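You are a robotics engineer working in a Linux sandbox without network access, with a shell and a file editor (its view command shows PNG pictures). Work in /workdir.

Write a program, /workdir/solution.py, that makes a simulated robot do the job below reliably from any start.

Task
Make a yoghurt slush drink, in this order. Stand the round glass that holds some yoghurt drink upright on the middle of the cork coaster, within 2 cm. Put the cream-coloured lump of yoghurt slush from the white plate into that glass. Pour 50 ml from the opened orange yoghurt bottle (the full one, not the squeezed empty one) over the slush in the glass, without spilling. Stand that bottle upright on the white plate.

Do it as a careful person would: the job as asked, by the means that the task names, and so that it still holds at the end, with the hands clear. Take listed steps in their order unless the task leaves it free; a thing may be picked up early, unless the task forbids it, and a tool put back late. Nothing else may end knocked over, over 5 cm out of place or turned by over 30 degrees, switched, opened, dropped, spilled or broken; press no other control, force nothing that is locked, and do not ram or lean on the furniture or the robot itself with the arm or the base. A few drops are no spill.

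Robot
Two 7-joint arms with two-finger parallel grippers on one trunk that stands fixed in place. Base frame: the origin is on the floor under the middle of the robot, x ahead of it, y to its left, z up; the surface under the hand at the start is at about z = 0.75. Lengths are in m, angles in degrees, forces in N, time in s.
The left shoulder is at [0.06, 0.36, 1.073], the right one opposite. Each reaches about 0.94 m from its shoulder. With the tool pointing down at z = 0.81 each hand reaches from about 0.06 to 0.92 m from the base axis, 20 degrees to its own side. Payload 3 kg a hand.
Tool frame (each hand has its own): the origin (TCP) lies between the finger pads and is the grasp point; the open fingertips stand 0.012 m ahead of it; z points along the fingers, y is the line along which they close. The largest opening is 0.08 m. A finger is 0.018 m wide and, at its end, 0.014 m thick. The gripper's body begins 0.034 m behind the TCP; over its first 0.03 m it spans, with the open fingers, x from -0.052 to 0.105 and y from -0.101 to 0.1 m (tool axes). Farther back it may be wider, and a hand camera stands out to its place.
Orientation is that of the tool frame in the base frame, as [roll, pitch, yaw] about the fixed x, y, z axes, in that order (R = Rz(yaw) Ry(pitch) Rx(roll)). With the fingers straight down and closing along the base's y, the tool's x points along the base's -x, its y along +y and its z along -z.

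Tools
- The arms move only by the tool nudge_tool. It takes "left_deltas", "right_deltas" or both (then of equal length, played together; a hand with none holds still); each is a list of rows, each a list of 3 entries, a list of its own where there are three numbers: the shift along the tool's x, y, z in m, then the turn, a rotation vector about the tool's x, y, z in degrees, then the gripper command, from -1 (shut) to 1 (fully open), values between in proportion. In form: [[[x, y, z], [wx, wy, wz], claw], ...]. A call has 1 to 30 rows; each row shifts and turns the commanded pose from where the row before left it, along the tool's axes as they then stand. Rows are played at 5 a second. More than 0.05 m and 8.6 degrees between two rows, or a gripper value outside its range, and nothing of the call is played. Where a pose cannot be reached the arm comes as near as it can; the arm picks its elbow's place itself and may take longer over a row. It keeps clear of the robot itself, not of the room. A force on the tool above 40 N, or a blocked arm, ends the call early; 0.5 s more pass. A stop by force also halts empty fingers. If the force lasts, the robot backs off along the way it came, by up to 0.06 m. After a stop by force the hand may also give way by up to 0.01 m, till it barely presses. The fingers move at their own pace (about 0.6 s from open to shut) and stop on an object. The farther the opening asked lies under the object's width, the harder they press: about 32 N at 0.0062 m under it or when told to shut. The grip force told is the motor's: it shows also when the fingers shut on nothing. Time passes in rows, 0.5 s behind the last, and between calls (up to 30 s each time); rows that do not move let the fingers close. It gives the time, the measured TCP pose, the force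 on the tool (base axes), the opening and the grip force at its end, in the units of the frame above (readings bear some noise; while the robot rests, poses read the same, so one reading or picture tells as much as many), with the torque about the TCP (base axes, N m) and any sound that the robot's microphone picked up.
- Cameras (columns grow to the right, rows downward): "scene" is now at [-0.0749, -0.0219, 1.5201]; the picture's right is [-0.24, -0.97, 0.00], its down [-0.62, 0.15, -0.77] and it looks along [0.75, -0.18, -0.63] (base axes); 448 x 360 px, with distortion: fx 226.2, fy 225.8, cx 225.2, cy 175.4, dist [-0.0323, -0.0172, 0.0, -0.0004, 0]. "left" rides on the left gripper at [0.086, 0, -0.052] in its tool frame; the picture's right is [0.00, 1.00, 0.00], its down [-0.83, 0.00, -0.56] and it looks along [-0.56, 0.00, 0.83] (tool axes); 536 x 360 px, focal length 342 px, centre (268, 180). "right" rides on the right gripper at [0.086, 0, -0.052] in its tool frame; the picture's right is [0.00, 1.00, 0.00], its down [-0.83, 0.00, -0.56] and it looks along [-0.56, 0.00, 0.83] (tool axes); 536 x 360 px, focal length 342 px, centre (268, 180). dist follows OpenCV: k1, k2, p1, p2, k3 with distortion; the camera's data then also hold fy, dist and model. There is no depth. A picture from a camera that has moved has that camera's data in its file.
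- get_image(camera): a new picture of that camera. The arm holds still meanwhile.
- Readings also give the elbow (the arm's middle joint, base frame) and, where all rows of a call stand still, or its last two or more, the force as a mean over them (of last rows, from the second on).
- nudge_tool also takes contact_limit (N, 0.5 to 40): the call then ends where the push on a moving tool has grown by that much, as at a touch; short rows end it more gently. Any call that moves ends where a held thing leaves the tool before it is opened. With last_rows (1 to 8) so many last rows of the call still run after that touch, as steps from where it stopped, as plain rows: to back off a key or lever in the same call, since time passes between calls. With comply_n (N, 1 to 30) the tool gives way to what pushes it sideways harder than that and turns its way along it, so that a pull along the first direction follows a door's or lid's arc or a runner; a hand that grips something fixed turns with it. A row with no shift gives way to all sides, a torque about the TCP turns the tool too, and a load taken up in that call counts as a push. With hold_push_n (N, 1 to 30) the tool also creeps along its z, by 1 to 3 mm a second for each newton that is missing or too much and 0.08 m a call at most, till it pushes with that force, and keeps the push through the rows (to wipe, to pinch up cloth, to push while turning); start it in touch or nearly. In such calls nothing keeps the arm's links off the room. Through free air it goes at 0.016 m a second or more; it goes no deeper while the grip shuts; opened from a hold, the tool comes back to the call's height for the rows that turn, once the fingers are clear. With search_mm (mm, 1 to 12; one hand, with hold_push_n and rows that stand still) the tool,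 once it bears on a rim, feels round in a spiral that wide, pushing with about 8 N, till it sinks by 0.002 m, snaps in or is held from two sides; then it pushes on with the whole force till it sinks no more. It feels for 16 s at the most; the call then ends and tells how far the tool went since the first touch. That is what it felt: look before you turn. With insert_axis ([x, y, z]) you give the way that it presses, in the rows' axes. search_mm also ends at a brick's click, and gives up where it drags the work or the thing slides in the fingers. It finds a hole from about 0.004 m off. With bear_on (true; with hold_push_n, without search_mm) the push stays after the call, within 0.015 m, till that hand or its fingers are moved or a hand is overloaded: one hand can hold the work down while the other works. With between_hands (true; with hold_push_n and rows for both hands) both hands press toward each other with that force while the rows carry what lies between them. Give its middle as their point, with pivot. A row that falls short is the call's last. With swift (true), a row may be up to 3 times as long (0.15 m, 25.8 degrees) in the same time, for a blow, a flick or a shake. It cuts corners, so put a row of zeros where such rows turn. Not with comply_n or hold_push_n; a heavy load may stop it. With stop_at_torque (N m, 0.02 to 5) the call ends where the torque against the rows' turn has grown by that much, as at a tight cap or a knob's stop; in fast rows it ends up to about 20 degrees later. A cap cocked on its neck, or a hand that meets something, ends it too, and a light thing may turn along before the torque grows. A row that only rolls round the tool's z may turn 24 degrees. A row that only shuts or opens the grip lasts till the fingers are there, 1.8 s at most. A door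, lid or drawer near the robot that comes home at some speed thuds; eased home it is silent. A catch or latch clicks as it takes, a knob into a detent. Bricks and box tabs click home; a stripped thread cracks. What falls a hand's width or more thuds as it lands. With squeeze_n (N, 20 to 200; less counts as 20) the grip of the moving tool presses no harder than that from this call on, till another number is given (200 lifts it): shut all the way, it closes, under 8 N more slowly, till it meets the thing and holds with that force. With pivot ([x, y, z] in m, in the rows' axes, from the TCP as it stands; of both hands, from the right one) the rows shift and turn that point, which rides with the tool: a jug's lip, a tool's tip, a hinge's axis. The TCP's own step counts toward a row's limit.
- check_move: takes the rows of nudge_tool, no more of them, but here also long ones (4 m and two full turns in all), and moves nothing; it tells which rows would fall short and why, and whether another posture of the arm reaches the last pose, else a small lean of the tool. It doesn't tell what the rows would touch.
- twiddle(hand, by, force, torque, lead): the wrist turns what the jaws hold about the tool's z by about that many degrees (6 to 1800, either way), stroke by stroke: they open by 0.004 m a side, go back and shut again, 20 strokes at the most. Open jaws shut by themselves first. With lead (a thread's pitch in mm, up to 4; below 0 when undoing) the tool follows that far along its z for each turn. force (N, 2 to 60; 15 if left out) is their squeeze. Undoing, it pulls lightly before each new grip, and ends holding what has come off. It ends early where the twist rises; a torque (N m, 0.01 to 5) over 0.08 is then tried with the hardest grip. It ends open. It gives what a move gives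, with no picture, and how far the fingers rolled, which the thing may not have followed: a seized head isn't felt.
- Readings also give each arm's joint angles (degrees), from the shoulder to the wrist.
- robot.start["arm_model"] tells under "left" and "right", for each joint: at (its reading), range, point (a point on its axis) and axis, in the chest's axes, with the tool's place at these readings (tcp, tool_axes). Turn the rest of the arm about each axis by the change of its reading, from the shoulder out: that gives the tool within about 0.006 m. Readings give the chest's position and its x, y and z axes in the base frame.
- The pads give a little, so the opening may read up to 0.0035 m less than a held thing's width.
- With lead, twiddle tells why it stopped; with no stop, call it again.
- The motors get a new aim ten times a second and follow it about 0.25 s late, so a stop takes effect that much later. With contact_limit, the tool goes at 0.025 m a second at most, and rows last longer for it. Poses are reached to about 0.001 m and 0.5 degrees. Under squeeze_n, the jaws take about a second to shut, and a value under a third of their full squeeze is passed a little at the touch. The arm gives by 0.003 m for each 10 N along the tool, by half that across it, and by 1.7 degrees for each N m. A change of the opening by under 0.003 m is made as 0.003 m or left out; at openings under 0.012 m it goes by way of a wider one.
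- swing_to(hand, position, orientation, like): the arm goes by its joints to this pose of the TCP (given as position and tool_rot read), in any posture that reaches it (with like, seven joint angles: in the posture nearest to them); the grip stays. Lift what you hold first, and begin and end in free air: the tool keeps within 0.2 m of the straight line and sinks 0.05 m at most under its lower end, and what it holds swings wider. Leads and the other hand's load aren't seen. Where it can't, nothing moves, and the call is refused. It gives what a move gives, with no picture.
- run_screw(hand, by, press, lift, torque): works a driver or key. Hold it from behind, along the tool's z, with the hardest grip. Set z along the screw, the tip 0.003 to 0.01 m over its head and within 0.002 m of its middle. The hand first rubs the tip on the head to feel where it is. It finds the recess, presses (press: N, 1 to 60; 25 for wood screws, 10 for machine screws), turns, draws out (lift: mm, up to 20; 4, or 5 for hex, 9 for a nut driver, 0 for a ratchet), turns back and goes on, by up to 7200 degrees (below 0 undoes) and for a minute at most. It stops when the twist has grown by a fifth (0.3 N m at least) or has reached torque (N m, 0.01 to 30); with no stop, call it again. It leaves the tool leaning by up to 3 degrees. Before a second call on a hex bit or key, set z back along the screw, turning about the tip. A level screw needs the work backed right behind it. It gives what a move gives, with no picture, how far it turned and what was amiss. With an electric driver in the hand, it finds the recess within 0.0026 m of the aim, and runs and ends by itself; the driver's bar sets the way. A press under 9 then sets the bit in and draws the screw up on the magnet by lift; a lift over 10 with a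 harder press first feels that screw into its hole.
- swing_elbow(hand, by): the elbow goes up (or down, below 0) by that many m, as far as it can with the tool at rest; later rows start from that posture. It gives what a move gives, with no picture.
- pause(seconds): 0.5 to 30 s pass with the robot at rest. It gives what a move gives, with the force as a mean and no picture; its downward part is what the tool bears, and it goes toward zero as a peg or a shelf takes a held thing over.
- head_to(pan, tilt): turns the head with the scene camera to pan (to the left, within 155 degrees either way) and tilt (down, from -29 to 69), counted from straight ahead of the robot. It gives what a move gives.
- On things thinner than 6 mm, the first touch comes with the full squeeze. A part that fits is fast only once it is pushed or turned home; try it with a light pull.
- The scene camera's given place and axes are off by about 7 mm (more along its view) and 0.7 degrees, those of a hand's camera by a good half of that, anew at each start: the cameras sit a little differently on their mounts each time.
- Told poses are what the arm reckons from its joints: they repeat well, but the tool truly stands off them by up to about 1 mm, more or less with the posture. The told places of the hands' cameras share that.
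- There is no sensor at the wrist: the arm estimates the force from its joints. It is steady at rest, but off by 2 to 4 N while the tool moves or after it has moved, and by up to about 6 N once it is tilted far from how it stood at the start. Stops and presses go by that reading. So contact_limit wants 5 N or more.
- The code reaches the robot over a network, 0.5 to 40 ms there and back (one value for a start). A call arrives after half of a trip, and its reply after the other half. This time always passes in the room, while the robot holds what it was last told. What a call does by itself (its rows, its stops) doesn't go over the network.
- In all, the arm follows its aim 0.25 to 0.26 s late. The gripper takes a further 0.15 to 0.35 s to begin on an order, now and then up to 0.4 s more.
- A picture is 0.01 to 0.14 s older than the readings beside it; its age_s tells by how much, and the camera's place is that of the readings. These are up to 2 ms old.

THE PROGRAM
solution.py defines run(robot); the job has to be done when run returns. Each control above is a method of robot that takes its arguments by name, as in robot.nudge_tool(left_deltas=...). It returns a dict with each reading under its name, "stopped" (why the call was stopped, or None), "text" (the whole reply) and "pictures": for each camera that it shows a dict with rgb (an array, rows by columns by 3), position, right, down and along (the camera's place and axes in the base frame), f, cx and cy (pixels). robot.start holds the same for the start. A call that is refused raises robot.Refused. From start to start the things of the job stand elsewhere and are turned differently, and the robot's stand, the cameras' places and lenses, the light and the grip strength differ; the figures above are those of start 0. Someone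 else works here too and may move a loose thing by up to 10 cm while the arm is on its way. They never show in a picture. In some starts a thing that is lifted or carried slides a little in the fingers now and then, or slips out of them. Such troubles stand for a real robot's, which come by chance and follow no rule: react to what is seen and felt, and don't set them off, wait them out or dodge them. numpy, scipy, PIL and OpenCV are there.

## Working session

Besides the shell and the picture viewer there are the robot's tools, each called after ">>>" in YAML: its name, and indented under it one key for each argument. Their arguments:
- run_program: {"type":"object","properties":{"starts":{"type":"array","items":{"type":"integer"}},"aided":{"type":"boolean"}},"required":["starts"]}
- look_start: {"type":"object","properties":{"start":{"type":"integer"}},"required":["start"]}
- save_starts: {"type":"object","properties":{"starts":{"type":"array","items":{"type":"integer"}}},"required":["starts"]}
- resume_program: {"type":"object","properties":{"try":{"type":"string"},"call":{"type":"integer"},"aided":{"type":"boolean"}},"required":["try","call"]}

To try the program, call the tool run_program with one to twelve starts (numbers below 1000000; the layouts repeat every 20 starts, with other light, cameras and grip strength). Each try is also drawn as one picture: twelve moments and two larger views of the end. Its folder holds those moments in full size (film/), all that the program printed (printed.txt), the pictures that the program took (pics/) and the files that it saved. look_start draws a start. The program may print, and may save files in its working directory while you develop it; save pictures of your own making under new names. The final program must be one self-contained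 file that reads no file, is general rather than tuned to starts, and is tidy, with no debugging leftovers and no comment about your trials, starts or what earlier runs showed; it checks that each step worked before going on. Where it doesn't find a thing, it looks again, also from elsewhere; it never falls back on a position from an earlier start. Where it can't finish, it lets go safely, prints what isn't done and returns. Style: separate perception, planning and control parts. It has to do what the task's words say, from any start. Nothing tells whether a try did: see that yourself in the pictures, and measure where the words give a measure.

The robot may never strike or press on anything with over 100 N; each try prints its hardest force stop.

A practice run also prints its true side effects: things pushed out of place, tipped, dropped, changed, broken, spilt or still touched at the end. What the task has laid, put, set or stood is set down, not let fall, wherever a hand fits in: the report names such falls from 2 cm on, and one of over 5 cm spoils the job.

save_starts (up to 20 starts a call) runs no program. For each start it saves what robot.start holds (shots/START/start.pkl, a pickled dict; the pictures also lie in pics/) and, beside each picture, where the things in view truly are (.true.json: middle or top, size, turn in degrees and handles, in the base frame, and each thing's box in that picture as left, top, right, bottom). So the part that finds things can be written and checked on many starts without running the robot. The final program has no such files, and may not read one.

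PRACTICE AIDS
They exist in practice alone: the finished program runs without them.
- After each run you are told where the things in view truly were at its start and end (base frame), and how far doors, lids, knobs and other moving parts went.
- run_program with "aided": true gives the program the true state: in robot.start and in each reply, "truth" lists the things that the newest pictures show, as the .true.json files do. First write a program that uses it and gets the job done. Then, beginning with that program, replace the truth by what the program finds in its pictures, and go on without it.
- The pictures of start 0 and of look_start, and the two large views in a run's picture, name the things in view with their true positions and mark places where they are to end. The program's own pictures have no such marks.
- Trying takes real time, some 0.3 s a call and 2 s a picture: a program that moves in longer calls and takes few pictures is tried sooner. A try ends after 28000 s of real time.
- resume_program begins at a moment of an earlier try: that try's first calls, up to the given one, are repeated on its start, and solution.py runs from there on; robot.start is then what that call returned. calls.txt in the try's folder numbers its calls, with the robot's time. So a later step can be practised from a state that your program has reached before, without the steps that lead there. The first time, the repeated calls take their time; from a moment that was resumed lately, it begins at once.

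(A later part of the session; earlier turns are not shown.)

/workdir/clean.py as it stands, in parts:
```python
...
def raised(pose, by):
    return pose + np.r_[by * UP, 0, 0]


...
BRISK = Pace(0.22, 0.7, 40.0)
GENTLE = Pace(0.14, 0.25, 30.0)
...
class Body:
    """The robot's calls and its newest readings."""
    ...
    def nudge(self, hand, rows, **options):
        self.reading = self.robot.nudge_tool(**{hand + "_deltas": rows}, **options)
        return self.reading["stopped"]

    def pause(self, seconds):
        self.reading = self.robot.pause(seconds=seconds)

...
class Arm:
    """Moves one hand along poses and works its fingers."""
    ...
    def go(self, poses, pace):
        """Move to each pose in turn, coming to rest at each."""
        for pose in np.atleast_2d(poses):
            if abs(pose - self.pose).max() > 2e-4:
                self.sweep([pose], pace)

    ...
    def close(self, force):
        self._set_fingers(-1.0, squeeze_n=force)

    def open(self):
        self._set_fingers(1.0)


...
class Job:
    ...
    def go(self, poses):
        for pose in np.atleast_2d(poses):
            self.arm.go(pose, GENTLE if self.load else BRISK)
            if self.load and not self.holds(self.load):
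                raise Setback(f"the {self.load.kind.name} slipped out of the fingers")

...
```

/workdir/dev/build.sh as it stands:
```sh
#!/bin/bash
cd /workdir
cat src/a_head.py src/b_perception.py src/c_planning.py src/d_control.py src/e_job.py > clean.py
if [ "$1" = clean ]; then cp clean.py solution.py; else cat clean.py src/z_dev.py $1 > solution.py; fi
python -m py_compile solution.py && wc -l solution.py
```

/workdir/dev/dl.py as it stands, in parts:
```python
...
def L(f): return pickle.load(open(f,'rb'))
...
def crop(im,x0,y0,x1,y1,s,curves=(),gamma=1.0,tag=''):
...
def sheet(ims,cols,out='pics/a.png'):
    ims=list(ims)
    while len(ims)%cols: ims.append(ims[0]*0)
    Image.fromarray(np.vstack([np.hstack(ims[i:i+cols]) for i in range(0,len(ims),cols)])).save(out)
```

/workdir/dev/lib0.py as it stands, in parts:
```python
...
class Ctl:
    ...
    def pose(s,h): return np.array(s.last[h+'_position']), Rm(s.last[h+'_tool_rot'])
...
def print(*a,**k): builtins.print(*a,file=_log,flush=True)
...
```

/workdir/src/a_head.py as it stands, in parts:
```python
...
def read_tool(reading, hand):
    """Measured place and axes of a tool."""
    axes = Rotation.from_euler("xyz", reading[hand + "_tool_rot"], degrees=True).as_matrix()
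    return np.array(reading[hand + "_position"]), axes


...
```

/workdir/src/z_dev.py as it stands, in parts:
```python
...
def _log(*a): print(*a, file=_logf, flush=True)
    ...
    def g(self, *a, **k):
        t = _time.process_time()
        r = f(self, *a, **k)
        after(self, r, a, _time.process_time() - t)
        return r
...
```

```bash
cd /workdir; grep -v "^    t" runs/020_start26/log.txt | grep -v "plans\|world" | sed 's/array//g' | cut -c1-150; echo; grep -v "^    t" runs/020_start36/log.txt | tail -12 | cut -c1-200; grep -h "spot glass" runs/020_start{33,36,29}/log.txt | sed 's/array//g'
```

```text
PLAN right (1.26, [[-105.0, 95.0], [-60.0, 95.0]], 'z', ([1.2  , 1.006, 1.006])) 22:51:47
  p16 spot glass 0.015 (1.0, ([ 0.803, -0.108,  0.75 ]), ([0.9, 0.6]))
  p17 spot glass 0.012 (0.79, ([ 0.803, -0.108,  0.75 ]), ([1. , 1.3]))
PLAN right (1.13, [[-60.0, 95.0]], 'z', ([0.868, 0.899, 0.899])) 22:52:04
  p18 spot coaster 0.015 (1.0, ([0.369, 0.17 , 0.75 ]), ([1.2, 0.2]))
  p19 spot coaster 0.012 (1.0, ([0.369, 0.171, 0.75 ]), ([1.4, 0.6]))
  p20 spot glass 0.015 (1.0, ([0.37 , 0.17 , 0.756]), ([1.2, 1.2]))
  p21 spot coaster 0.015 (1.0, ([0.369, 0.171, 0.75 ]), ([1.3, 0.5]))
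PLAN right (0.42, [[-45.0, 90.0], [-15.0, 90.0]], 'z', ([1.012, 0.958, 0.958])) 22:52:36
  p22 spot lump of slush 0.015 (1.0, ([ 0.442, -0.179,  0.756]), ([1.9, 0.6]))
  p23 spot lump of slush 0.012 (0.91, ([ 0.442, -0.181,  0.756]), ([ 1.9, -0.5]))
PLAN right (0.16, [[-15.0, 90.0]], 'z', ([0.822, 0.963, 0.963])) 22:52:50
  p24 spot glass 0.015 (1.0, ([0.37 , 0.171, 0.756]), ([0.9, 1.5]))
  p25 spot glass 0.012 (1.0, ([0.37 , 0.171, 0.756]), ([0.7, 1.7]))
PLAN right (0.01, [[-15.0, 90.0]], 'z', ([0.963, 1.008, 1.008])) 22:53:42
  p26 spot glass 0.015 (1.0, ([0.37 , 0.169, 0.756]), ([0.9, 0.9]))
PLAN right (0.2, [[-105.0, 90.0]], 'z', ([1.008, 1.2  , 1.2  ])) 22:53:53
PLAN left (0.17, [[180.0, 107.0]], 'z', ([1.2  , 0.943, 0.943])) 22:54:32
MEASURE p27 gauge 6.7 fill 104.2 tilt 66.4
PLAN left (1.9, [[30.0, 38.0], [120.0, 38.0], [210.0, 38.0]], 'z', ([0.943, 0.967, 0.967])) 22:55:47
  p28 spot opened bottle 0.015 (1.0, ([0.779, 0.165, 0.75 ]), ([-0.5, -1. ]))
  p29 spot opened bottle 0.012 (0.78, ([0.778, 0.165, 0.75 ]), ([-0.7, -1. ]))
PLAN left (1.4, [[120.0, 38.0], [210.0, 38.0]], 'z', ([0.868, 0.954, 0.954])) 22:57:58
  p30 spot glass 0.015 (1.0, ([0.374, 0.16 , 0.756]), ([ 1.2, -4.5]))
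MEASURE p31 seen True depth 6.7 poured 0.0 slide 1.0 mouth [ 0.327 -0.106  2.033] 1.0s
  p32 spot glass 0.012 (1.0, ([0.373, 0.165, 0.756]), ([-0.3,  0. ]))
MEASURE p33 seen True depth 46.7 poured 51.6 slide 1.0 mouth [-0.207 -0.607  1.352] 0.6s
PLAN left (0.25, [[210.0, 38.0]], 'z', ([0.905, 0.899, 0.899])) 23:02:17
  p34 spot plate 0.015 (1.0, ([ 0.439, -0.18 ,  0.75 ]), ([-0.5,  0.4]))
  p35 spot plate 0.012 (1.0, ([ 0.44, -0.18,  0.75]), ([-0.2,  0.3]))
  p36 spot opened bottle 0.015 (1.0, ([ 0.438, -0.18 ,  0.756]), ([-0.3,  0.1]))
  p37 spot plate 0.015 (1.0, ([ 0.439, -0.18 ,  0.75 ]), ([-1. ,  0.3]))
PLAN left (0.21, [[225.0, 90.0]], 'z', ([0.973, 1.2  , 1.2  ])) 23:04:15

  p26 spot glass 0.015 (1.0, array([ 0.625, -0.155,  0.756]), array([-0.5, -2.2]))
  plans left n=11 0.0s 0.15
  plans right n=0 0.0s []
  plans right n=22 0.0s 0.12
PLAN right (0.12, [[-90.0, 90.0]], 'z', array([1.008, 1.2  , 1.2  ])) 22:53:42
  plans left n=11 0.0s 0.15
PLAN left (0.15, [[210.0, 107.0]], 'z', array([1.2  , 0.943, 0.943])) 22:54:10
MEASURE p27 gauge 7.1 fill 103.7 tilt 66.6
  plans left n=0 0.0s []
  plans right n=0 0.0s []
  plans left n=23 0.0s 0.12
PLAN left (0.12, [[225.0, 90.0]], 'z', array([0.943, 1.2  , 1.2  ])) 22:54:38
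  p16 spot glass 0.015 (1.0, ([ 0.803, -0.107,  0.75 ]), ([1., 2.]))
  p17 spot glass 0.012 (0.78, ([ 0.803, -0.107,  0.75 ]), ([0.8, 2.1]))
  p20 spot glass 0.015 (1.0, ([0.558, 0.024, 0.756]), ([0.5, 2.1]))
  p24 spot glass 0.015 (1.0, ([0.557, 0.024, 0.756]), ([-0.6,  2.2]))
  p25 spot glass 0.012 (1.0, ([0.557, 0.024, 0.756]), ([-0.7,  2. ]))
  p26 spot glass 0.015 (1.0, ([0.56 , 0.033, 0.756]), ([-0.4,  2.5]))
  p30 spot glass 0.015 (1.0, ([0.564, 0.027, 0.756]), ([ 0.9, -0.4]))
  p32 spot glass 0.012 (1.0, ([0.564, 0.026, 0.756]), ([-0.1, -1. ]))
  p16 spot glass 0.015 (0.97, ([ 0.801, -0.109,  0.75 ]), ([-0.9, -0.1]))
  p17 spot glass 0.012 (0.74, ([ 0.802, -0.109,  0.75 ]), ([-0.1, -0.4]))
  p20 spot glass 0.015 (0.95, ([ 0.632, -0.149,  0.756]), ([-1.3, -0.2]))
  p24 spot glass 0.015 (1.0, ([ 0.632, -0.15 ,  0.756]), ([-0.6, -1.5]))
  p25 spot glass 0.012 (1.0, ([ 0.633, -0.15 ,  0.756]), ([-0.2, -1.3]))
  p26 spot glass 0.015 (1.0, ([ 0.625, -0.155,  0.756]), ([-0.5, -2.2]))
  p16 spot glass 0.015 (1.0, ([ 0.802, -0.059,  0.75 ]), ([-0.3, -0.5]))
  p17 spot glass 0.012 (0.96, ([ 0.802, -0.059,  0.75 ]), ([-0.4,  0.4]))
  p20 spot glass 0.015 (1.0, ([0.472, 0.097, 0.756]), ([-0.7,  0.1]))
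  p26 spot glass 0.015 (1.0, ([0.472, 0.097, 0.756]), ([-0.8,  0.2]))
  p27 spot glass 0.012 (1.0, ([0.472, 0.098, 0.756]), ([-0.6,  0.6]))
  p28 spot glass 0.015 (0.86, ([0.471, 0.098, 0.756]), ([ 0.2, -0.7]))
  p32 spot glass 0.015 (1.0, ([0.472, 0.099, 0.756]), ([0.6, 0.1]))
  p34 spot glass 0.012 (1.0, ([0.471, 0.099, 0.756]), ([0.3, 0.3]))
```

View /workdir/runs/020_start26/film.png

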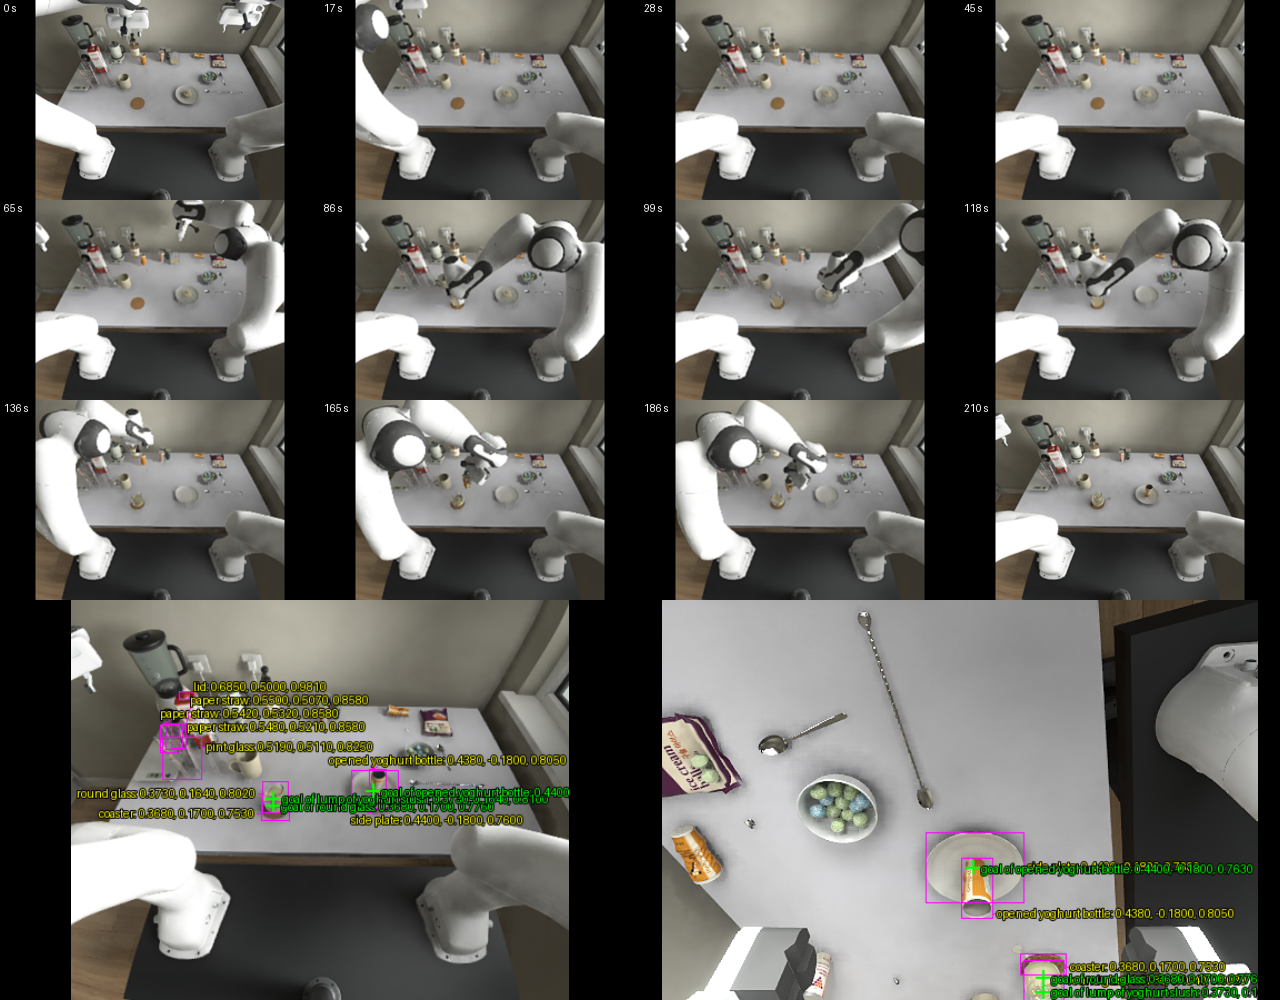

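```bash
cd /workdir && cat > dev/lt.py <<'E'
from dl import *
for run in sys.argv[1:]:
    print(run); last=None
    for f in sorted(glob.glob(run+'/p[0-9][0-9].pkl'))[21:]:
        d=L(f); t=d['truth']; g=t.get('round glass'); l=t.get('lump of yoghurt slush')
        row=(g['centre'],g['yaw'],g['tilt'],l['centre'],l['yaw'],l['tilt'],l['foot_top_z'],l['size'])
        if row!=last: print(' ',f[-7:-4],d['read']['time_s'],d['load'],*row)
        last=row
E
python dev/lt.py runs/020_start* runs/010_start0 runs/010_start13; grep -A12 "p25 spot" runs/020_start26/log.txt | cut -c1-200
```

```text
runs/020_start26
  p22 97.2 None [0.369, 0.169, 0.802] -41.0 0 [0.44, -0.18, 0.777] -90.0 0 [0.756, 0.798] [0.059, 0.058, 0.042]
  p24 111.1 lump of slush [0.369, 0.169, 0.802] -41.0 0 [0.374, 0.169, 0.959] -55.0 5 [0.936, 0.983] [0.059, 0.058, 0.042]
  p25 112.7 lump of slush [0.369, 0.169, 0.802] -41.0 0 [0.369, 0.17, 0.91] -55.0 5 [0.886, 0.934] [0.059, 0.058, 0.042]
  p26 124.8 None [0.369, 0.168, 0.802] -43.0 0 [0.375, 0.163, 0.784] -3.0 7 [0.759, 0.809] [0.059, 0.058, 0.042]
  p27 135.9 None [0.37, 0.167, 0.802] -43.0 0 [0.378, 0.167, 0.782] -41.0 5 [0.758, 0.807] [0.059, 0.058, 0.042]
  p28 149.0 None [0.371, 0.166, 0.802] -42.0 0 [0.374, 0.171, 0.783] -87.0 2 [0.762, 0.805] [0.059, 0.058, 0.042]
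  p29 150.6 None [0.371, 0.166, 0.802] -42.0 0 [0.372, 0.167, 0.783] -106.0 2 [0.76, 0.805] [0.059, 0.058, 0.042]
  p30 164.6 opened bottle [0.373, 0.165, 0.802] -42.0 0 [0.375, 0.164, 0.782] -119.0 4 [0.759, 0.805] [0.059, 0.058, 0.042]
  p31 168.5 opened bottle [0.373, 0.165, 0.802] -42.0 0 [0.379, 0.168, 0.782] -127.0 3 [0.759, 0.805] [0.059, 0.058, 0.042]
  p32 168.5 opened bottle [0.373, 0.165, 0.802] -42.0 0 [0.377, 0.169, 0.783] -126.0 5 [0.759, 0.806] [0.059, 0.058, 0.042]
  p33 186.1 opened bottle [0.373, 0.164, 0.802] -41.0 0 [0.375, 0.166, 0.792] -59.0 6 [0.768, 0.816] [0.059, 0.058, 0.042]
  p34 192.1 opened bottle [0.373, 0.164, 0.802] -41.0 0 [0.376, 0.166, 0.793] -34.0 5 [0.769, 0.817] [0.059, 0.058, 0.042]
  p35 193.5 opened bottle [0.373, 0.164, 0.802] -41.0 0 [0.377, 0.163, 0.792] -30.0 6 [0.768, 0.817] [0.059, 0.058, 0.042]
  p36 204.3 None [0.373, 0.164, 0.802] -41.0 0 [0.374, 0.164, 0.793] 8.0 3 [0.77, 0.816] [0.059, 0.058, 0.042]
  p37 204.3 None [0.373, 0.164, 0.802] -41.0 0 [0.377, 0.164, 0.794] 8.0 2 [0.772, 0.816] [0.059, 0.058, 0.042]
runs/020_start29
  p22 92.5 None [0.473, 0.097, 0.802] -60.0 0 [0.44, -0.13, 0.777] -90.0 0 [0.756, 0.798] [0.059, 0.058, 0.042]
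  p26 110.2 lump of slush [0.473, 0.097, 0.802] -60.0 0 [0.473, 0.097, 0.957] -75.0 1 [0.936, 0.979] [0.059, 0.058, 0.042]
  p27 111.8 lump of slush [0.473, 0.097, 0.802] -60.0 0 [0.472, 0.099, 0.907] -75.0 0 [0.887, 0.928] [0.059, 0.058, 0.042]
  p28 123.8 None [0.471, 0.099, 0.802] -56.0 0 [0.469, 0.099, 0.782] -85.0 3 [0.759, 0.804] [0.059, 0.058, 0.042]
  p35 178.3 opened bottle [0.471, 0.099, 0.802] -56.0 0 [0.467, 0.104, 0.792] -75.0 3 [0.77, 0.815] [0.059, 0.058, 0.042]
runs/020_start33
  p22 93.5 None [0.558, 0.022, 0.802] -75.0 0 [0.44, -0.18, 0.777] -90.0 0 [0.756, 0.798] [0.059, 0.058, 0.042]
  p24 106.9 lump of slush [0.558, 0.022, 0.802] -75.0 0 [0.562, 0.019, 0.96] -74.0 4 [0.937, 0.983] [0.059, 0.058, 0.042]
  p25 108.5 lump of slush [0.558, 0.022, 0.802] -75.0 0 [0.559, 0.021, 0.91] -74.0 4 [0.887, 0.933] [0.059, 0.058, 0.042]
  p26 120.7 None [0.56, 0.03, 0.802] -74.0 0 [0.555, 0.027, 0.783] -147.0 4 [0.759, 0.806] [0.059, 0.058, 0.042]
  p27 129.8 None [0.562, 0.029, 0.802] -75.0 0 [0.563, 0.023, 0.782] -136.0 5 [0.758, 0.807] [0.059, 0.058, 0.042]
  p28 139.6 None [0.562, 0.029, 0.802] -75.0 0 [0.566, 0.025, 0.781] -98.0 1 [0.76, 0.802] [0.059, 0.058, 0.042]
  p29 141.2 None [0.562, 0.028, 0.802] -75.0 0 [0.562, 0.021, 0.781] -85.0 2 [0.76, 0.803] [0.059, 0.058, 0.042]
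  p30 159.7 opened bottle [0.563, 0.027, 0.802] -76.0 0 [0.56, 0.025, 0.782] -102.0 3 [0.76, 0.805] [0.059, 0.058, 0.042]
  p31 163.4 opened bottle [0.563, 0.027, 0.802] -76.0 0 [0.559, 0.023, 0.784] -135.0 2 [0.762, 0.806] [0.059, 0.058, 0.042]
  p32 163.4 opened bottle [0.564, 0.027, 0.802] -76.0 0 [0.558, 0.026, 0.782] -143.0 3 [0.759, 0.805] [0.059, 0.058, 0.042]
  p33 181.1 opened bottle [0.564, 0.026, 0.802] -76.0 0 [0.562, 0.024, 0.794] -124.0 4 [0.771, 0.817] [0.059, 0.058, 0.042]
  p34 187.1 opened bottle [0.564, 0.026, 0.802] -76.0 0 [0.56, 0.02, 0.793] -131.0 3 [0.77, 0.816] [0.059, 0.058, 0.042]
runs/020_start36
  p22 93.4 None [0.633, -0.149, 0.802] -105.0 0 [0.44, -0.18, 0.777] -90.0 0 [0.756, 0.798] [0.059, 0.058, 0.042]
  p24 106.7 lump of slush [0.633, -0.149, 0.802] -105.0 0 [0.632, -0.149, 0.961] -84.0 4 [0.937, 0.984] [0.059, 0.058, 0.042]
  p25 108.2 lump of slush [0.633, -0.149, 0.802] -105.0 0 [0.631, -0.149, 0.909] -85.0 4 [0.886, 0.932] [0.059, 0.058, 0.042]
  p26 120.1 None [0.626, -0.153, 0.802] -104.0 0 [0.621, -0.154, 0.783] -80.0 3 [0.76, 0.806] [0.059, 0.058, 0.042]
  p27 128.3 None [0.626, -0.154, 0.802] -105.0 0 [0.632, -0.159, 0.782] -66.0 3 [0.759, 0.804] [0.059, 0.058, 0.042]
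runs/010_start0
  p22 90.3 None [0.578, 0.002, 0.802] -75.0 0 [0.49, -0.23, 0.777] -90.0 0 [0.756, 0.798] [0.059, 0.058, 0.042]
  p24 104.1 lump of slush [0.578, 0.002, 0.802] -75.0 0 [0.552, 0.002, 1.002] -76.0 1 [0.981, 1.024] [0.059, 0.058, 0.042]
  p25 106.1 lump of slush [0.578, 0.002, 0.802] -75.0 0 [0.578, 0.003, 0.909] -76.0 1 [0.887, 0.931] [0.059, 0.058, 0.042]
  p26 116.8 None [0.578, 0.002, 0.802] -75.0 0 [0.578, 0.004, 0.782] -81.0 3 [0.759, 0.805] [0.059, 0.058, 0.042]
  p31 164.5 opened bottle [0.578, 0.002, 0.802] -75.0 0 [0.583, 0.008, 0.79] -85.0 3 [0.767, 0.812] [0.059, 0.058, 0.042]
  p32 178.1 opened bottle [0.578, 0.002, 0.802] -75.0 0 [0.58, 0.01, 0.792] -82.0 4 [0.769, 0.816] [0.059, 0.058, 0.042]
runs/010_start13
  p22 105.5 glass [0.557, 0.023, 0.861] -70.0 1 [0.44, -0.18, 0.777] -90.0 0 [0.756, 0.798] [0.059, 0.058, 0.042]
  p23 106.9 glass [0.556, 0.021, 0.83] -70.0 0 [0.44, -0.18, 0.777] -90.0 0 [0.756, 0.798] [0.059, 0.058, 0.042]
  p24 116.5 None [0.556, 0.022, 0.802] -70.0 0 [0.44, -0.18, 0.777] -90.0 0 [0.756, 0.798] [0.059, 0.058, 0.042]
  p28 134.2 lump of slush [0.556, 0.022, 0.802] -70.0 0 [0.563, -0.003, 1.002] -91.0 2 [0.98, 1.025] [0.059, 0.058, 0.042]
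  p29 136.3 lump of slush [0.556, 0.022, 0.802] -70.0 0 [0.556, 0.024, 0.907] -91.0 2 [0.885, 0.929] [0.059, 0.058, 0.042]
  p30 147.3 None [0.556, 0.029, 0.802] -69.0 0 [0.558, 0.031, 0.782] -84.0 4 [0.759, 0.805] [0.059, 0.058, 0.042]
  p31 158.2 None [0.557, 0.028, 0.802] -69.0 0 [0.562, 0.031, 0.782] -157.0 5 [0.759, 0.806] [0.059, 0.058, 0.042]
  p32 159.8 None [0.557, 0.028, 0.802] -69.0 0 [0.562, 0.032, 0.782] -139.0 4 [0.759, 0.805] [0.059, 0.058, 0.042]
  p33 176.8 None [0.559, 0.026, 0.802] -68.0 0 [0.565, 0.026, 0.782] -160.0 4 [0.759, 0.805] [0.059, 0.058, 0.042]
  p34 178.5 None [0.559, 0.026, 0.802] -68.0 0 [0.564, 0.03, 0.783] -153.0 7 [0.758, 0.809] [0.059, 0.058, 0.042]
  p35 181.1 None [0.559, 0.026, 0.802] -68.0 0 [0.561, 0.028, 0.783] -154.0 2 [0.761, 0.805] [0.059, 0.058, 0.042]
  p36 182.7 None [0.559, 0.026, 0.802] -68.0 0 [0.561, 0.028, 0.781] -159.0 2 [0.759, 0.804] [0.059, 0.058, 0.042]
  p37 201.1 opened bottle [0.561, 0.025, 0.802] -67.0 0 [0.563, 0.029, 0.784] 157.0 7 [0.758, 0.809] [0.059, 0.058, 0.042]
  p38 202.7 opened bottle [0.561, 0.025, 0.802] -67.0 0 [0.56, 0.027, 0.783] 162.0 7 [0.759, 0.808] [0.059, 0.058, 0.042]
  p39 206.6 opened bottle [0.561, 0.025, 0.802] -67.0 0 [0.568, 0.024, 0.783] 155.0 7 [0.757, 0.808] [0.059, 0.058, 0.042]
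  p40 208.2 opened bottle [0.561, 0.025, 0.802] -67.0 0 [0.566, 0.027, 0.782] 149.0 4 [0.759, 0.806] [0.059, 0.058, 0.042]
  p41 220.9 opened bottle [0.561, 0.024, 0.802] -67.0 0 [0.562, 0.023, 0.79] -143.0 5 [0.766, 0.814] [0.059, 0.058, 0.042]
  p42 237.0 opened bottle [0.562, 0.024, 0.802] -67.0 0 [0.566, 0.025, 0.793] -31.0 7 [0.768, 0.818] [0.059, 0.058, 0.042]
  p43 242.5 opened bottle [0.562, 0.024, 0.802] -67.0 0 [0.563, 0.023, 0.793] -9.0 7 [0.768, 0.818] [0.059, 0.058, 0.042]
  p44 243.9 opened bottle [0.562, 0.024, 0.802] -67.0 0 [0.564, 0.026, 0.793] -4.0 5 [0.769, 0.817] [0.059, 0.058, 0.042]
  p45 253.4 None [0.562, 0.024, 0.802] -67.0 0 [0.564, 0.024, 0.794] 30.0 4 [0.771, 0.817] [0.059, 0.058, 0.042]
  p46 255.0 None [0.562, 0.024, 0.802] -67.0 0 [0.564, 0.027, 0.793] 37.0 4 [0.77, 0.816] [0.059, 0.058, 0.042]
  p47 256.6 None [0.562, 0.024, 0.802] -67.0 0 [0.563, 0.026, 0.792] 42.0 5 [0.769, 0.816] [0.059, 0.058, 0.042]
  p48 258.9 None [0.562, 0.024, 0.802] -67.0 0 [0.566, 0.024, 0.794] 49.0 6 [0.77, 0.819] [0.059, 0.058, 0.042]
  p49 260.8 None [0.562, 0.024, 0.802] -67.0 0 [0.563, 0.026, 0.794] 56.0 4 [0.77, 0.817] [0.059, 0.058, 0.042]
  p25 spot glass 0.012 (1.0, array([0.37 , 0.171, 0.756]), array([0.7, 1.7]))
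    t118.5 r n26 [0.3699, 0.1704, 0.8633] w 0.0562 F [-0.5, -0.3, 0.8] q [33, 31, 28, 112, -21, 41, -92] 
    t120.0 r n3 [0.37, 0.1704, 0.8633] w 0.0799 F [-0.5, -0.3, 1.4] q [33, 31, 28, 112, -21, 41, -92] 
    t122.2 r n3 [0.3704, 0.1708, 0.8931] w 0.0799 F [0.1, -1.1, 0.9] q [32, 28, 29, 112, -19, 45, -93] 
    t123.5 r n4 [0.373, 0.1696, 0.963] w 0.0799 F [-0.2, -0.8, 1.2] q [29, 21, 32, 110, -14, 52, -96] 
  plans left n=50 0.0s 0.29
  plans right n=35 0.0s 0.01
  plans right n=35 0.0s 0.01
PLAN right (0.01, [[-15.0, 90.0]], 'z', array([0.963, 1.008, 1.008])) 22:53:42
    t124.8 r n3 [0.3961, 0.1634, 1.008] w 0.0799 F [-0.4, -1.3, 0.0] q [27, 19, 33, 106, -12, 58, -100] 
  p26 spot glass 0.015 (1.0, array([0.37 , 0.169, 0.756]), array([0.9, 0.9]))
  plans left n=13 0.0s 0.17
  plans right n=0 0.0s []
```

```bash
cd /workdir && sed -n 64,80p runs/020_start26/calls.txt | cut -c1-150; cat dev/x_lib.py; cat dev/x_drop.py; grep -c . runs/020_start26/calls.txt; grep -n "1[01][0-9]\.[0-9] s" runs/020_start{29,33,36}/calls.txt | cut -c1-110 | grep -B1 -A1 contact
```

```text
64 102.0 s nudge_tool
65 103.5 s nudge_tool
66 104.5 s pause
67 106.1 s nudge_tool
68 106.1 s check_move
69 111.1 s nudge_tool
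70 111.1 s get_image
71 112.7 s nudge_tool
72 112.7 s get_image
73 118.5 s nudge_tool
74 120.0 s nudge_tool
75 121.0 s pause
76 122.2 s nudge_tool
77 123.5 s nudge_tool
78 123.7 s check_move
79 124.8 s nudge_tool
80 124.8 s get_image

class X:
    def __init__(s, robot):
        s.robot = robot; s.body = Body(robot); s.L = Arm(s.body, 'left'); s.R = Arm(s.body, 'right'); s.n = 0
        for a in (s.L, s.R):
            if a.opening < 0.07: a.claw = -1.0
    def pic(s, hand, tag):
        r = s.robot.get_image(camera=hand); s.n += 1
        _T.update({t['name']: t for t in r.get('truth', [])})
        _pk.dump(dict(pic=r['pictures'][hand], hand=hand, truth=dict(_T), read={k: v for k, v in s.body.reading.items() if k not in ('pictures', 'truth', 'arm_model')}), open(f'p{s.n:02d}_{hand[0]}{tag}.pkl', 'wb'))
        t = _T.get('opened yoghurt bottle'); _log('pic', s.n, tag, s.body.reading['time_s'], t and (t['centre'], t['tilt']), _time.strftime('%H:%M:%S'))
    def both(s, tag):
        s.pic('right', tag); s.pic('left', tag)

def pp(glass, mouth, heading, pitch, tilt, inset=0.018, t0=18, room=0.006):
    angle = np.radians(max(tilt, 1))
    height = min(0.105, (inset * np.cos(angle) + room) / np.sin(angle))
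    back = GLASS.profile[-1][0] - np.interp(tilt, [0, t0], [-0.03, inset])
    lip = glass + (GLASS.height + height) * UP - back * direction(heading)
    pose = np.r_[np.zeros(3), heading, pitch + tilt]
    pose[:3] = lip - BOTTLE.radius * direction(heading, tilt) - tool_axes(pose) @ mouth
    return pose

def run(robot):
    body = Body(robot); arm = Arm(body, 'right'); arm.claw = -1.0
    def tell(tag):
        r = robot.get_image(camera='scene')
        t = {x['name']: x for x in r['truth']}
        _log(tag, body.reading['time_s'], body.reading['right_position'], body.reading['right_grip_width'], *[(t[k]['centre'], t[k]['tilt']) for k in ('round glass', 'lump of yoghurt slush') if k in t], [v for k, v in body.reading.items() if 'sound' in k or 'heard' in k])
    tell('start')
    arm.claw = 1.0
    for i in range(5):
        t=_time.time()
        body.nudge('right', [[[0,0,0],[0,0,0],1.0]]); tell('open'); _log(_time.time()-t)
    arm.go(raised(arm.pose,0.03),BRISK); tell('up')
122
```

```bash
cd /workdir && cat > dev/x_d1.py <<'E'

def tell(robot, body, tag, hand='right', save=False):
    t0=_time.time()
    r = robot.get_image(camera=hand)
    t = {x['name']: x for x in r['truth']}
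    _log(tag, r.get('time_s', body.reading['time_s']), body.reading[hand+'_grip_width'], *[(t[k]['centre'], t[k]['yaw'], t[k]['tilt']) for k in ('round glass', 'lump of yoghurt slush') if k in t], f'{_time.time()-t0:.1f}', [v for k, v in body.reading.items() if 'sound' in k or 'heard' in k])
    if save: cv2.imwrite(f'v_{tag}.png', r['pictures'][hand]['rgb'][..., ::-1])

def run(robot):
    body = Body(robot); arm = Arm(body, 'right'); arm.claw = -1.0
    tell(robot, body, 'start', save=True)
    arm.claw = 1.0
    body.nudge('right', [[[0,0,0],[0,0,0],1.0]])
    for i in range(10):
        tell(robot, body, f'a{i}', save=True); _time.sleep(0.08)
    arm.go(raised(arm.pose,0.08),BRISK)
    body.pause(2)
    for i in range(24):
        tell(robot, body, f'b{i:02d}', save=True); _time.sleep(0.04)
E
dev/build.sh dev/x_d1.py
```

```text
1424 solution.py
```

>>> resume_program:
  try: "runs/020_start26"
  call: 73
  aided: true

```text
start 26: the program ran to its end; ended at 127 s after 38 calls; force stops 0; side effects: none; picture: runs/021_start26/film.png
truly, at the start (base frame, m): round glass middle [0.802, -0.109, 0.796], turned -90.0 degrees; coaster middle [0.368, 0.17, 0.753], turned -121.0 degrees; lump of yoghurt slush middle [0.44, -0.18, 0.777], turned -90.0 degrees; opened yoghurt bottle middle [0.779, 0.166, 0.799], turned 56.0 degrees; side plate middle [0.44, -0.18, 0.76], turned -90.0 degrees; mug middle [0.52, 0.295, 0.797], turned 110.0 degrees; syrup pump middle [0.868, 0.245, 0.959], slid to -0.0 (shut 0.0, open 0.013); blue ice cream ball middle [0.563, -0.37, 0.779], turned -10.0 degrees; green ice cream ball middle [0.581, -0.338, 0.779], turned -50.0 degrees; lid middle [0.685, 0.5, 0.981], turned -78.0 degrees; green ice cream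 ball middle [0.618, -0.338, 0.779], turned -90.0 degrees; green ice cream ball middle [0.618, -0.402, 0.779], turned -170.0 degrees; blue ice cream ball middle [0.637, -0.371, 0.779], turned -130.0 degrees; small bowl middle [0.6, -0.37, 0.773], turned -90.0 degrees; green ice cream ball middle [0.578, -0.383, 0.767], turned 150.0 degrees; blue ice cream ball middle [0.58, -0.358, 0.767], turned 110.0 degrees
truly, at the end (base frame, m): round glass middle [0.369, 0.168, 0.802], turned -43.0 degrees; coaster middle [0.368, 0.17, 0.753], turned -121.0 degrees; lump of yoghurt slush middle [0.373, 0.169, 0.781], turned 31.0 degrees; opened yoghurt bottle middle [0.779, 0.166, 0.799], turned 56.0 degrees; side plate middle [0.44, -0.18, 0.76], turned -90.0 degrees; mug middle [0.52, 0.295, 0.797], turned 110.0 degrees; tall glass middle [0.54, 0.4, 0.825], turned -90.0 degrees; crumpled foil lid middle [0.701, 0.132, 0.753], turned -38.0 degrees; paper straw middle [0.542, 0.532, 0.858], turned 48.0 degrees; paper straw middle [0.55, 0.507, 0.858], turned -14.0 degrees; paper straw middle [0.548, 0.521, 0.858], turned 15.0 degrees; pint glass middle [0.519, 0.511, 0.825], turned -90.0 degrees; lid middle [0.685, 0.5, 0.981], turned -78.0 degrees
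truly, parts that move: syrup pump slides from 0 (shut) to 13 (open) mm: -0 at the start, -0 to -0 on the way, -0 at the end
```

```bash
cd /workdir && cut -c1-130 runs/021_start26/log.txt; python - <<'E'
import sys; sys.path.insert(0,'dev')
from dl import *
ims=[]
for t in ['start','a0','a1','a2']+[f'b{i:02d}' for i in range(0,16,2)]:
    im=cv2.imread(f'runs/021_start26/v_{t}.png')[...,::-1]
    ims.append(crop(im,148,120,388,360,1.25,tag=t) if t[0]!='b' else crop(im,188,110,348,270,1.875,tag=t))
sheet(ims,4)
E
```

```text
start 118.5 0.0562 ([0.369, 0.169, 0.802], -41.0, 0) ([0.369, 0.17, 0.86], -55.0, 4) 0.6 []
    t119.7 r n1 [0.3701, 0.1706, 0.8636] w 0.0799 F [-0.5, -0.3, 1.4] q [33, 31, 28, 112, -21, 41, -92] 
a0 119.7 0.0799 ([0.369, 0.169, 0.802], -43.0, 0) ([0.372, 0.166, 0.783], -27.0, 6) 1.4 []
a1 119.7 0.0799 ([0.369, 0.169, 0.802], -43.0, 0) ([0.366, 0.167, 0.783], -27.0, 7) 3.1 []
a2 119.7 0.0799 ([0.369, 0.169, 0.802], -43.0, 0) ([0.364, 0.166, 0.783], -27.0, 3) 2.2 []
a3 119.7 0.0799 ([0.369, 0.169, 0.802], -43.0, 0) ([0.367, 0.165, 0.782], -27.0, 6) 2.5 []
a4 119.7 0.0799 ([0.369, 0.169, 0.802], -43.0, 0) ([0.363, 0.167, 0.781], -26.0, 1) 2.3 []
a5 119.7 0.0799 ([0.369, 0.169, 0.802], -43.0, 0) ([0.363, 0.166, 0.784], -24.0, 8) 2.9 []
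a6 119.7 0.0799 ([0.369, 0.169, 0.802], -43.0, 0) ([0.367, 0.166, 0.783], -22.0, 9) 2.2 []
a7 119.7 0.0799 ([0.369, 0.169, 0.802], -43.0, 0) ([0.365, 0.167, 0.782], -19.0, 3) 2.8 []
a8 119.7 0.0799 ([0.369, 0.169, 0.802], -43.0, 0) ([0.367, 0.163, 0.783], -15.0, 9) 2.3 []
a9 119.7 0.0799 ([0.369, 0.169, 0.802], -43.0, 0) ([0.372, 0.165, 0.782], -12.0, 5) 2.3 []
    t122.2 r n4 [0.3697, 0.1701, 0.9432] w 0.0799 F [0.0, -1.5, 1.1] q [30, 23, 32, 111, -16, 50, -95] 
b00 124.7 0.0799 ([0.369, 0.168, 0.802], -43.0, 0) ([0.372, 0.168, 0.782], 30.0, 4) 3.0 []
b01 124.7 0.0799 ([0.369, 0.168, 0.802], -43.0, 0) ([0.376, 0.17, 0.782], 32.0, 3) 2.4 []
b02 124.7 0.0799 ([0.369, 0.168, 0.802], -43.0, 0) ([0.374, 0.172, 0.782], 34.0, 1) 2.4 []
b03 124.7 0.0799 ([0.369, 0.168, 0.802], -43.0, 0) ([0.371, 0.165, 0.782], 37.0, 4) 2.4 []
b04 124.7 0.0799 ([0.369, 0.168, 0.802], -43.0, 0) ([0.373, 0.162, 0.782], 38.0, 4) 2.3 []
b05 124.7 0.0799 ([0.369, 0.168, 0.802], -43.0, 0) ([0.374, 0.167, 0.783], 38.0, 3) 2.8 []
b06 124.7 0.0799 ([0.369, 0.168, 0.802], -43.0, 0) ([0.372, 0.172, 0.784], 38.0, 1) 2.6 []
b07 124.7 0.0799 ([0.369, 0.168, 0.802], -43.0, 0) ([0.37, 0.17, 0.782], 38.0, 3) 2.0 []
b08 124.7 0.0799 ([0.369, 0.168, 0.802], -43.0, 0) ([0.373, 0.165, 0.782], 38.0, 4) 2.5 []
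b09 124.7 0.0799 ([0.369, 0.168, 0.802], -43.0, 0) ([0.376, 0.168, 0.782], 39.0, 4) 2.4 []
b10 124.7 0.0799 ([0.369, 0.168, 0.802], -43.0, 0) ([0.373, 0.173, 0.783], 39.0, 4) 2.5 []
b11 124.7 0.0799 ([0.369, 0.168, 0.802], -43.0, 0) ([0.37, 0.169, 0.781], 40.0, 2) 3.2 []
b12 124.7 0.0799 ([0.369, 0.168, 0.802], -43.0, 0) ([0.372, 0.166, 0.782], 42.0, 3) 2.7 []
b13 124.7 0.0799 ([0.369, 0.168, 0.802], -43.0, 0) ([0.377, 0.168, 0.782], 43.0, 3) 2.9 []
b14 124.7 0.0799 ([0.369, 0.168, 0.802], -43.0, 0) ([0.374, 0.169, 0.782], 42.0, 2) 2.5 []
b15 124.7 0.0799 ([0.369, 0.168, 0.802], -43.0, 0) ([0.372, 0.163, 0.782], 42.0, 4) 2.9 []
b16 124.7 0.0799 ([0.369, 0.168, 0.802], -43.0, 0) ([0.374, 0.163, 0.782], 41.0, 5) 2.4 []
b17 124.7 0.0799 ([0.369, 0.168, 0.802], -43.0, 0) ([0.375, 0.167, 0.782], 38.0, 5) 2.3 []
b18 124.7 0.0799 ([0.369, 0.168, 0.802], -43.0, 0) ([0.372, 0.169, 0.782], 36.0, 1) 2.6 []
b19 124.7 0.0799 ([0.369, 0.168, 0.802], -43.0, 0) ([0.371, 0.163, 0.782], 35.0, 3) 2.4 []
b20 124.7 0.0799 ([0.369, 0.168, 0.802], -43.0, 0) ([0.374, 0.164, 0.783], 33.0, 1) 2.2 []
b21 124.7 0.0799 ([0.369, 0.168, 0.802], -43.0, 0) ([0.373, 0.172, 0.784], 31.0, 1) 2.2 []
b22 124.7 0.0799 ([0.369, 0.168, 0.802], -43.0, 0) ([0.369, 0.174, 0.782], 30.0, 2) 3.2 []
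b23 124.7 0.0799 ([0.369, 0.168, 0.802], -43.0, 0) ([0.372, 0.169, 0.781], 31.0, 1) 2.5 []
```

View /workdir/pics/a.png

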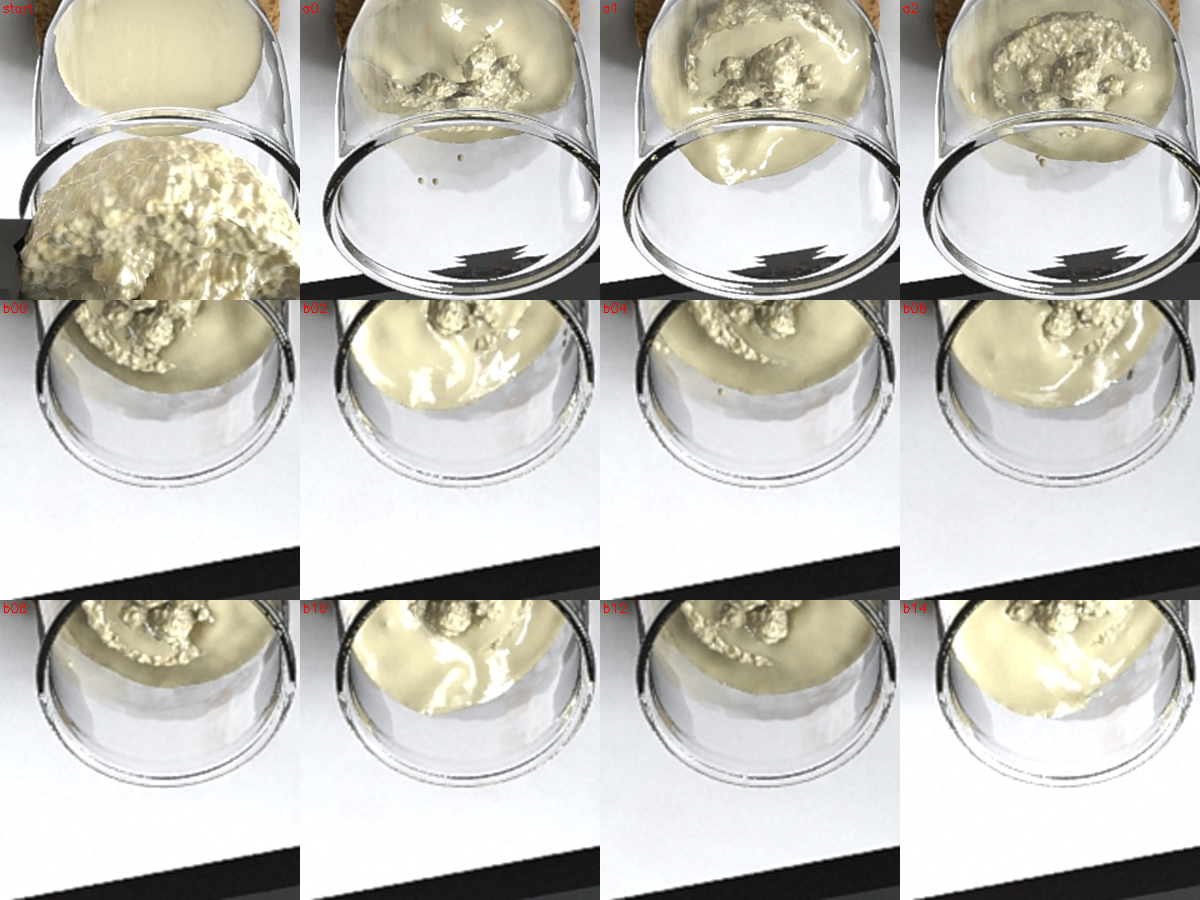

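```bash
cd /workdir && cat > dev/lu.py <<'E'
from dl import *
for run in sys.argv[1:]:
    ds=[L(f) for f in sorted(glob.glob(run+'/p[0-9][0-9].pkl'))[15:]]
    idx=[i for i,d in enumerate(ds) if d.get('load')=='lump of slush']
    if not idx or idx[-1]+1>=len(ds): continue
    G,U='round glass','lump of yoghurt slush'
    def head(d):
        p,a=S.read_tool(d['read'],d['hand']); return p,a,np.degrees(np.arctan2(a[0,1],-a[1,1]))
    pre,d,post=ds[idx[0]-1],ds[idx[-1]],ds[idx[-1]+1]
    p,a,h=head(d); t=d['truth']; 
    print(run[5:],'grasp h %.0f'%head(pre)[2],'lump-tool',((np.array(pre['truth'][U]['centre'])-head(pre)[0])@head(pre)[1]*1e3).round(1)[:2],'w',d['read'][d['hand']+'_grip_width'],'held',((np.array(t[U]['centre'])-p)@a*1e3).round(1),'tilt',t[U]['tilt'],'off',((np.array(t[U]['centre'])-t[G]['centre'])@a*1e3).round()[:2],'spin',post['truth'][U]['yaw']-t[U]['yaw'],'kick',((np.array(post['truth'][G]['centre'])-t[G]['centre'])@a*1e3).round()[:2],'states',len({tuple(x['truth'][U]['centre']) for x in ds[idx[-1]+1:]}),'of',len(ds)-idx[-1]-1)
E
python dev/lu.py runs/00[78]_* runs/010_* runs/020_*; grep -n nudge runs/020_start29/calls.txt | sed -n 44,56p | tr '\n' ' '
```

```text
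008_start0 grasp h -120 lump-tool [0.5 1.7] w 0.0578 held [-0.4 -0.3  5.1] tilt 0 off [-1. -2.] spin 25.0 kick [-12.   2.] states 7 of 7
008_start13 grasp h -60 lump-tool [-0.5 -0.5] w 0.0568 held [1.4 0.3 7.3] tilt 7 off [ 2. -1.] spin -20.0 kick [-1. -1.] states 1 of 1
010_start0 grasp h 165 lump-tool [-2.9  1.6] w 0.057 held [-0.4  0.1  5.1] tilt 1 off [0. 1.] spin -5.0 kick [0. 0.] states 3 of 11
010_start13 grasp h -75 lump-tool [-0.4 -1.6] w 0.0568 held [-0.6  0.   6. ] tilt 2 off [-2. -0.] spin 7.0 kick [-7. -2.] states 20 of 20
020_start26 grasp h -45 lump-tool [-2.1  1.4] w 0.0562 held [-0.5  1.2  3.4] tilt 5 off [ 0. -1.] spin 52.0 kick [0. 1.] states 12 of 12
020_start29 grasp h -90 lump-tool [-2.5 -0.4] w 0.0571 held [-2.4  0.1  5.5] tilt 0 off [-3.  1.] spin -10.0 kick [-2.  1.] states 2 of 12
020_start33 grasp h -60 lump-tool [1.1 1.7] w 0.0568 held [2.6 0.6 3.5] tilt 4 off [1. 0.] spin -73.0 kick [-4. -7.] states 9 of 12
020_start36 grasp h -45 lump-tool [-1.4 -1.1] w 0.0561 held [-1.9  0.1  4.1] tilt 4 off [-1.  2.] spin 5.0 kick [-2.  8.] states 2 of 2
80:80 121.2 s nudge_tool 81:81 122.5 s nudge_tool 83:83 123.8 s nudge_tool 86:86 129.2 s nudge_tool 88:88 133.0 s nudge_tool 91:91 141.0 s nudge_tool 93:93 142.6 s nudge_tool 95:95 146.2 s nudge_tool 96:96 148.2 s nudge_tool 98:98 150.7 s nudge_tool 100:100 157.2 s nudge_tool 102:102 158.8 s nudge_tool 106:106 163.6 s nudge_tool 
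```

```bash
cd /workdir && sed -n 58,66p runs/020_start26/calls.txt | tr '\n' ' '; grep -A3 "p23 spot" runs/020_start26/log.txt | cut -c1-120; cat > dev/x_d2.py <<'E'

def tell(robot, body, tag, hand='right', save=False):
    r = robot.get_image(camera=hand)
    t = {x['name']: x for x in r['truth']}
    _log(tag, body.reading[hand+'_grip_width'], body.reading[hand+'_ft_force'], *[(t[k]['centre'], t[k]['yaw'], t[k]['tilt']) for k in ('lump of yoghurt slush',) if k in t])
    if save: cv2.imwrite(f'v_{tag}.png', r['pictures'][hand]['rgb'][..., ::-1])
    return t['lump of yoghurt slush']

def run(robot):
    body = Body(robot); arm = Arm(body, 'right'); h0 = arm.pose[3]
    for dh, z in ((0, 0.050), (0, 0.046), (-60, 0.046), (60, 0.046), (0, 0.042), (-60, 0.042), (0, 0.038), (-60, 0.038), (0, 0.034)):
        c = tell(robot, body, f'before{dh}_{z}')['centre']
        p = np.r_[c[:2], 0.756 + z, h0 + dh, 90]
        arm.go([raised(p, 0.03), p], BRISK)
        arm.close(20); tell(robot, body, f'shut{dh}_{z}', save=True)
        try:
            arm.go(raised(p, 0.012), GENTLE); body.pause(1); tell(robot, body, f'lift{dh}_{z}')
            arm.go(raised(p, 0.001), GENTLE)
        except Setback as e: _log(e)
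        arm.open(); arm.go(raised(p, 0.03), BRISK)
E
dev/build.sh dev/x_d2.py
```

```text
58 92.5 s get_image 59 94.0 s check_move 60 97.2 s nudge_tool 61 97.2 s get_image 62 98.8 s nudge_tool 63 98.8 s get_image 64 102.0 s nudge_tool 65 103.5 s nudge_tool 66 104.5 s pause   p23 spot lump of slush 0.012 (0.91, array([ 0.442, -0.181,  0.756]), array([ 1.9, -0.5]))
    t102.0 r n13 [0.4423, -0.1795, 0.7824] w 0.0799 F [0.6, -0.6, 1.5] q [12, 18, 10, 150, -15, 13, -99] 
    t103.5 r n3 [0.4424, -0.1794, 0.7824] w 0.0562 F [0.6, -0.5, 1.6] q [12, 18, 10, 150, -15, 13, -99] 
    t106.1 r n5 [0.4409, -0.1804, 0.8218] w 0.0562 F [0.7, -0.7, 1.6] q [8, 11, 15, 152, -9, 17, -103] 
1425 solution.py
```

>>> resume_program:
  try: "runs/020_start26"
  call: 63
  aided: true

```text
start 26: the program ran to its end; ended at 230 s after 112 calls; force stops 4, the hardest at 40 N; side effects: none; picture: runs/022_start26/film.png
truly, at the start (base frame, m): round glass middle [0.802, -0.109, 0.796], turned -90.0 degrees; coaster middle [0.368, 0.17, 0.753], turned -121.0 degrees; lump of yoghurt slush middle [0.44, -0.18, 0.777], turned -90.0 degrees; opened yoghurt bottle middle [0.779, 0.166, 0.799], turned 56.0 degrees; side plate middle [0.44, -0.18, 0.76], turned -90.0 degrees; mug middle [0.52, 0.295, 0.797], turned 110.0 degrees; syrup pump middle [0.868, 0.245, 0.959], slid to -0.0 (shut 0.0, open 0.013); blue ice cream ball middle [0.563, -0.37, 0.779], turned -10.0 degrees; green ice cream ball middle [0.581, -0.338, 0.779], turned -50.0 degrees; lid middle [0.685, 0.5, 0.981], turned -78.0 degrees; green ice cream ball middle [0.618, -0.338, 0.779], turned -90.0 degrees; green ice cream ball middle [0.618, -0.402, 0.779], turned -170.0 degrees; blue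 ice cream ball middle [0.637, -0.371, 0.779], turned -130.0 degrees; small bowl middle [0.6, -0.37, 0.773], turned -90.0 degrees; green ice cream ball middle [0.578, -0.383, 0.767], turned 150.0 degrees; blue ice cream ball middle [0.58, -0.358, 0.767], turned 110.0 degrees
truly, at the end (base frame, m): round glass middle [0.369, 0.169, 0.802], turned -41.0 degrees; coaster middle [0.368, 0.17, 0.753], turned -121.0 degrees; lump of yoghurt slush middle [0.425, -0.21, 0.777], turned 41.0 degrees; opened yoghurt bottle middle [0.779, 0.166, 0.799], turned 56.0 degrees; side plate middle [0.441, -0.179, 0.76], turned -90.0 degrees; bar spoon middle [0.475, -0.46, 0.754], turned 88.0 degrees; paper straw middle [0.542, 0.532, 0.858], turned 48.0 degrees; paper straw middle [0.548, 0.521, 0.858], turned 15.0 degrees; paper straw middle [0.55, 0.507, 0.858], turned -14.0 degrees; lid middle [0.685, 0.5, 0.981], turned -78.0 degrees; pint glass middle [0.519, 0.511, 0.825], turned -90.0 degrees; crumpled foil lid middle [0.701, 0.132, 0.753], turned -38.0 degrees
truly, parts that move: syrup pump slides from 0 (shut) to 13 (open) mm: -0 at the start, -0 to -0 on the way, -0 at the end
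```

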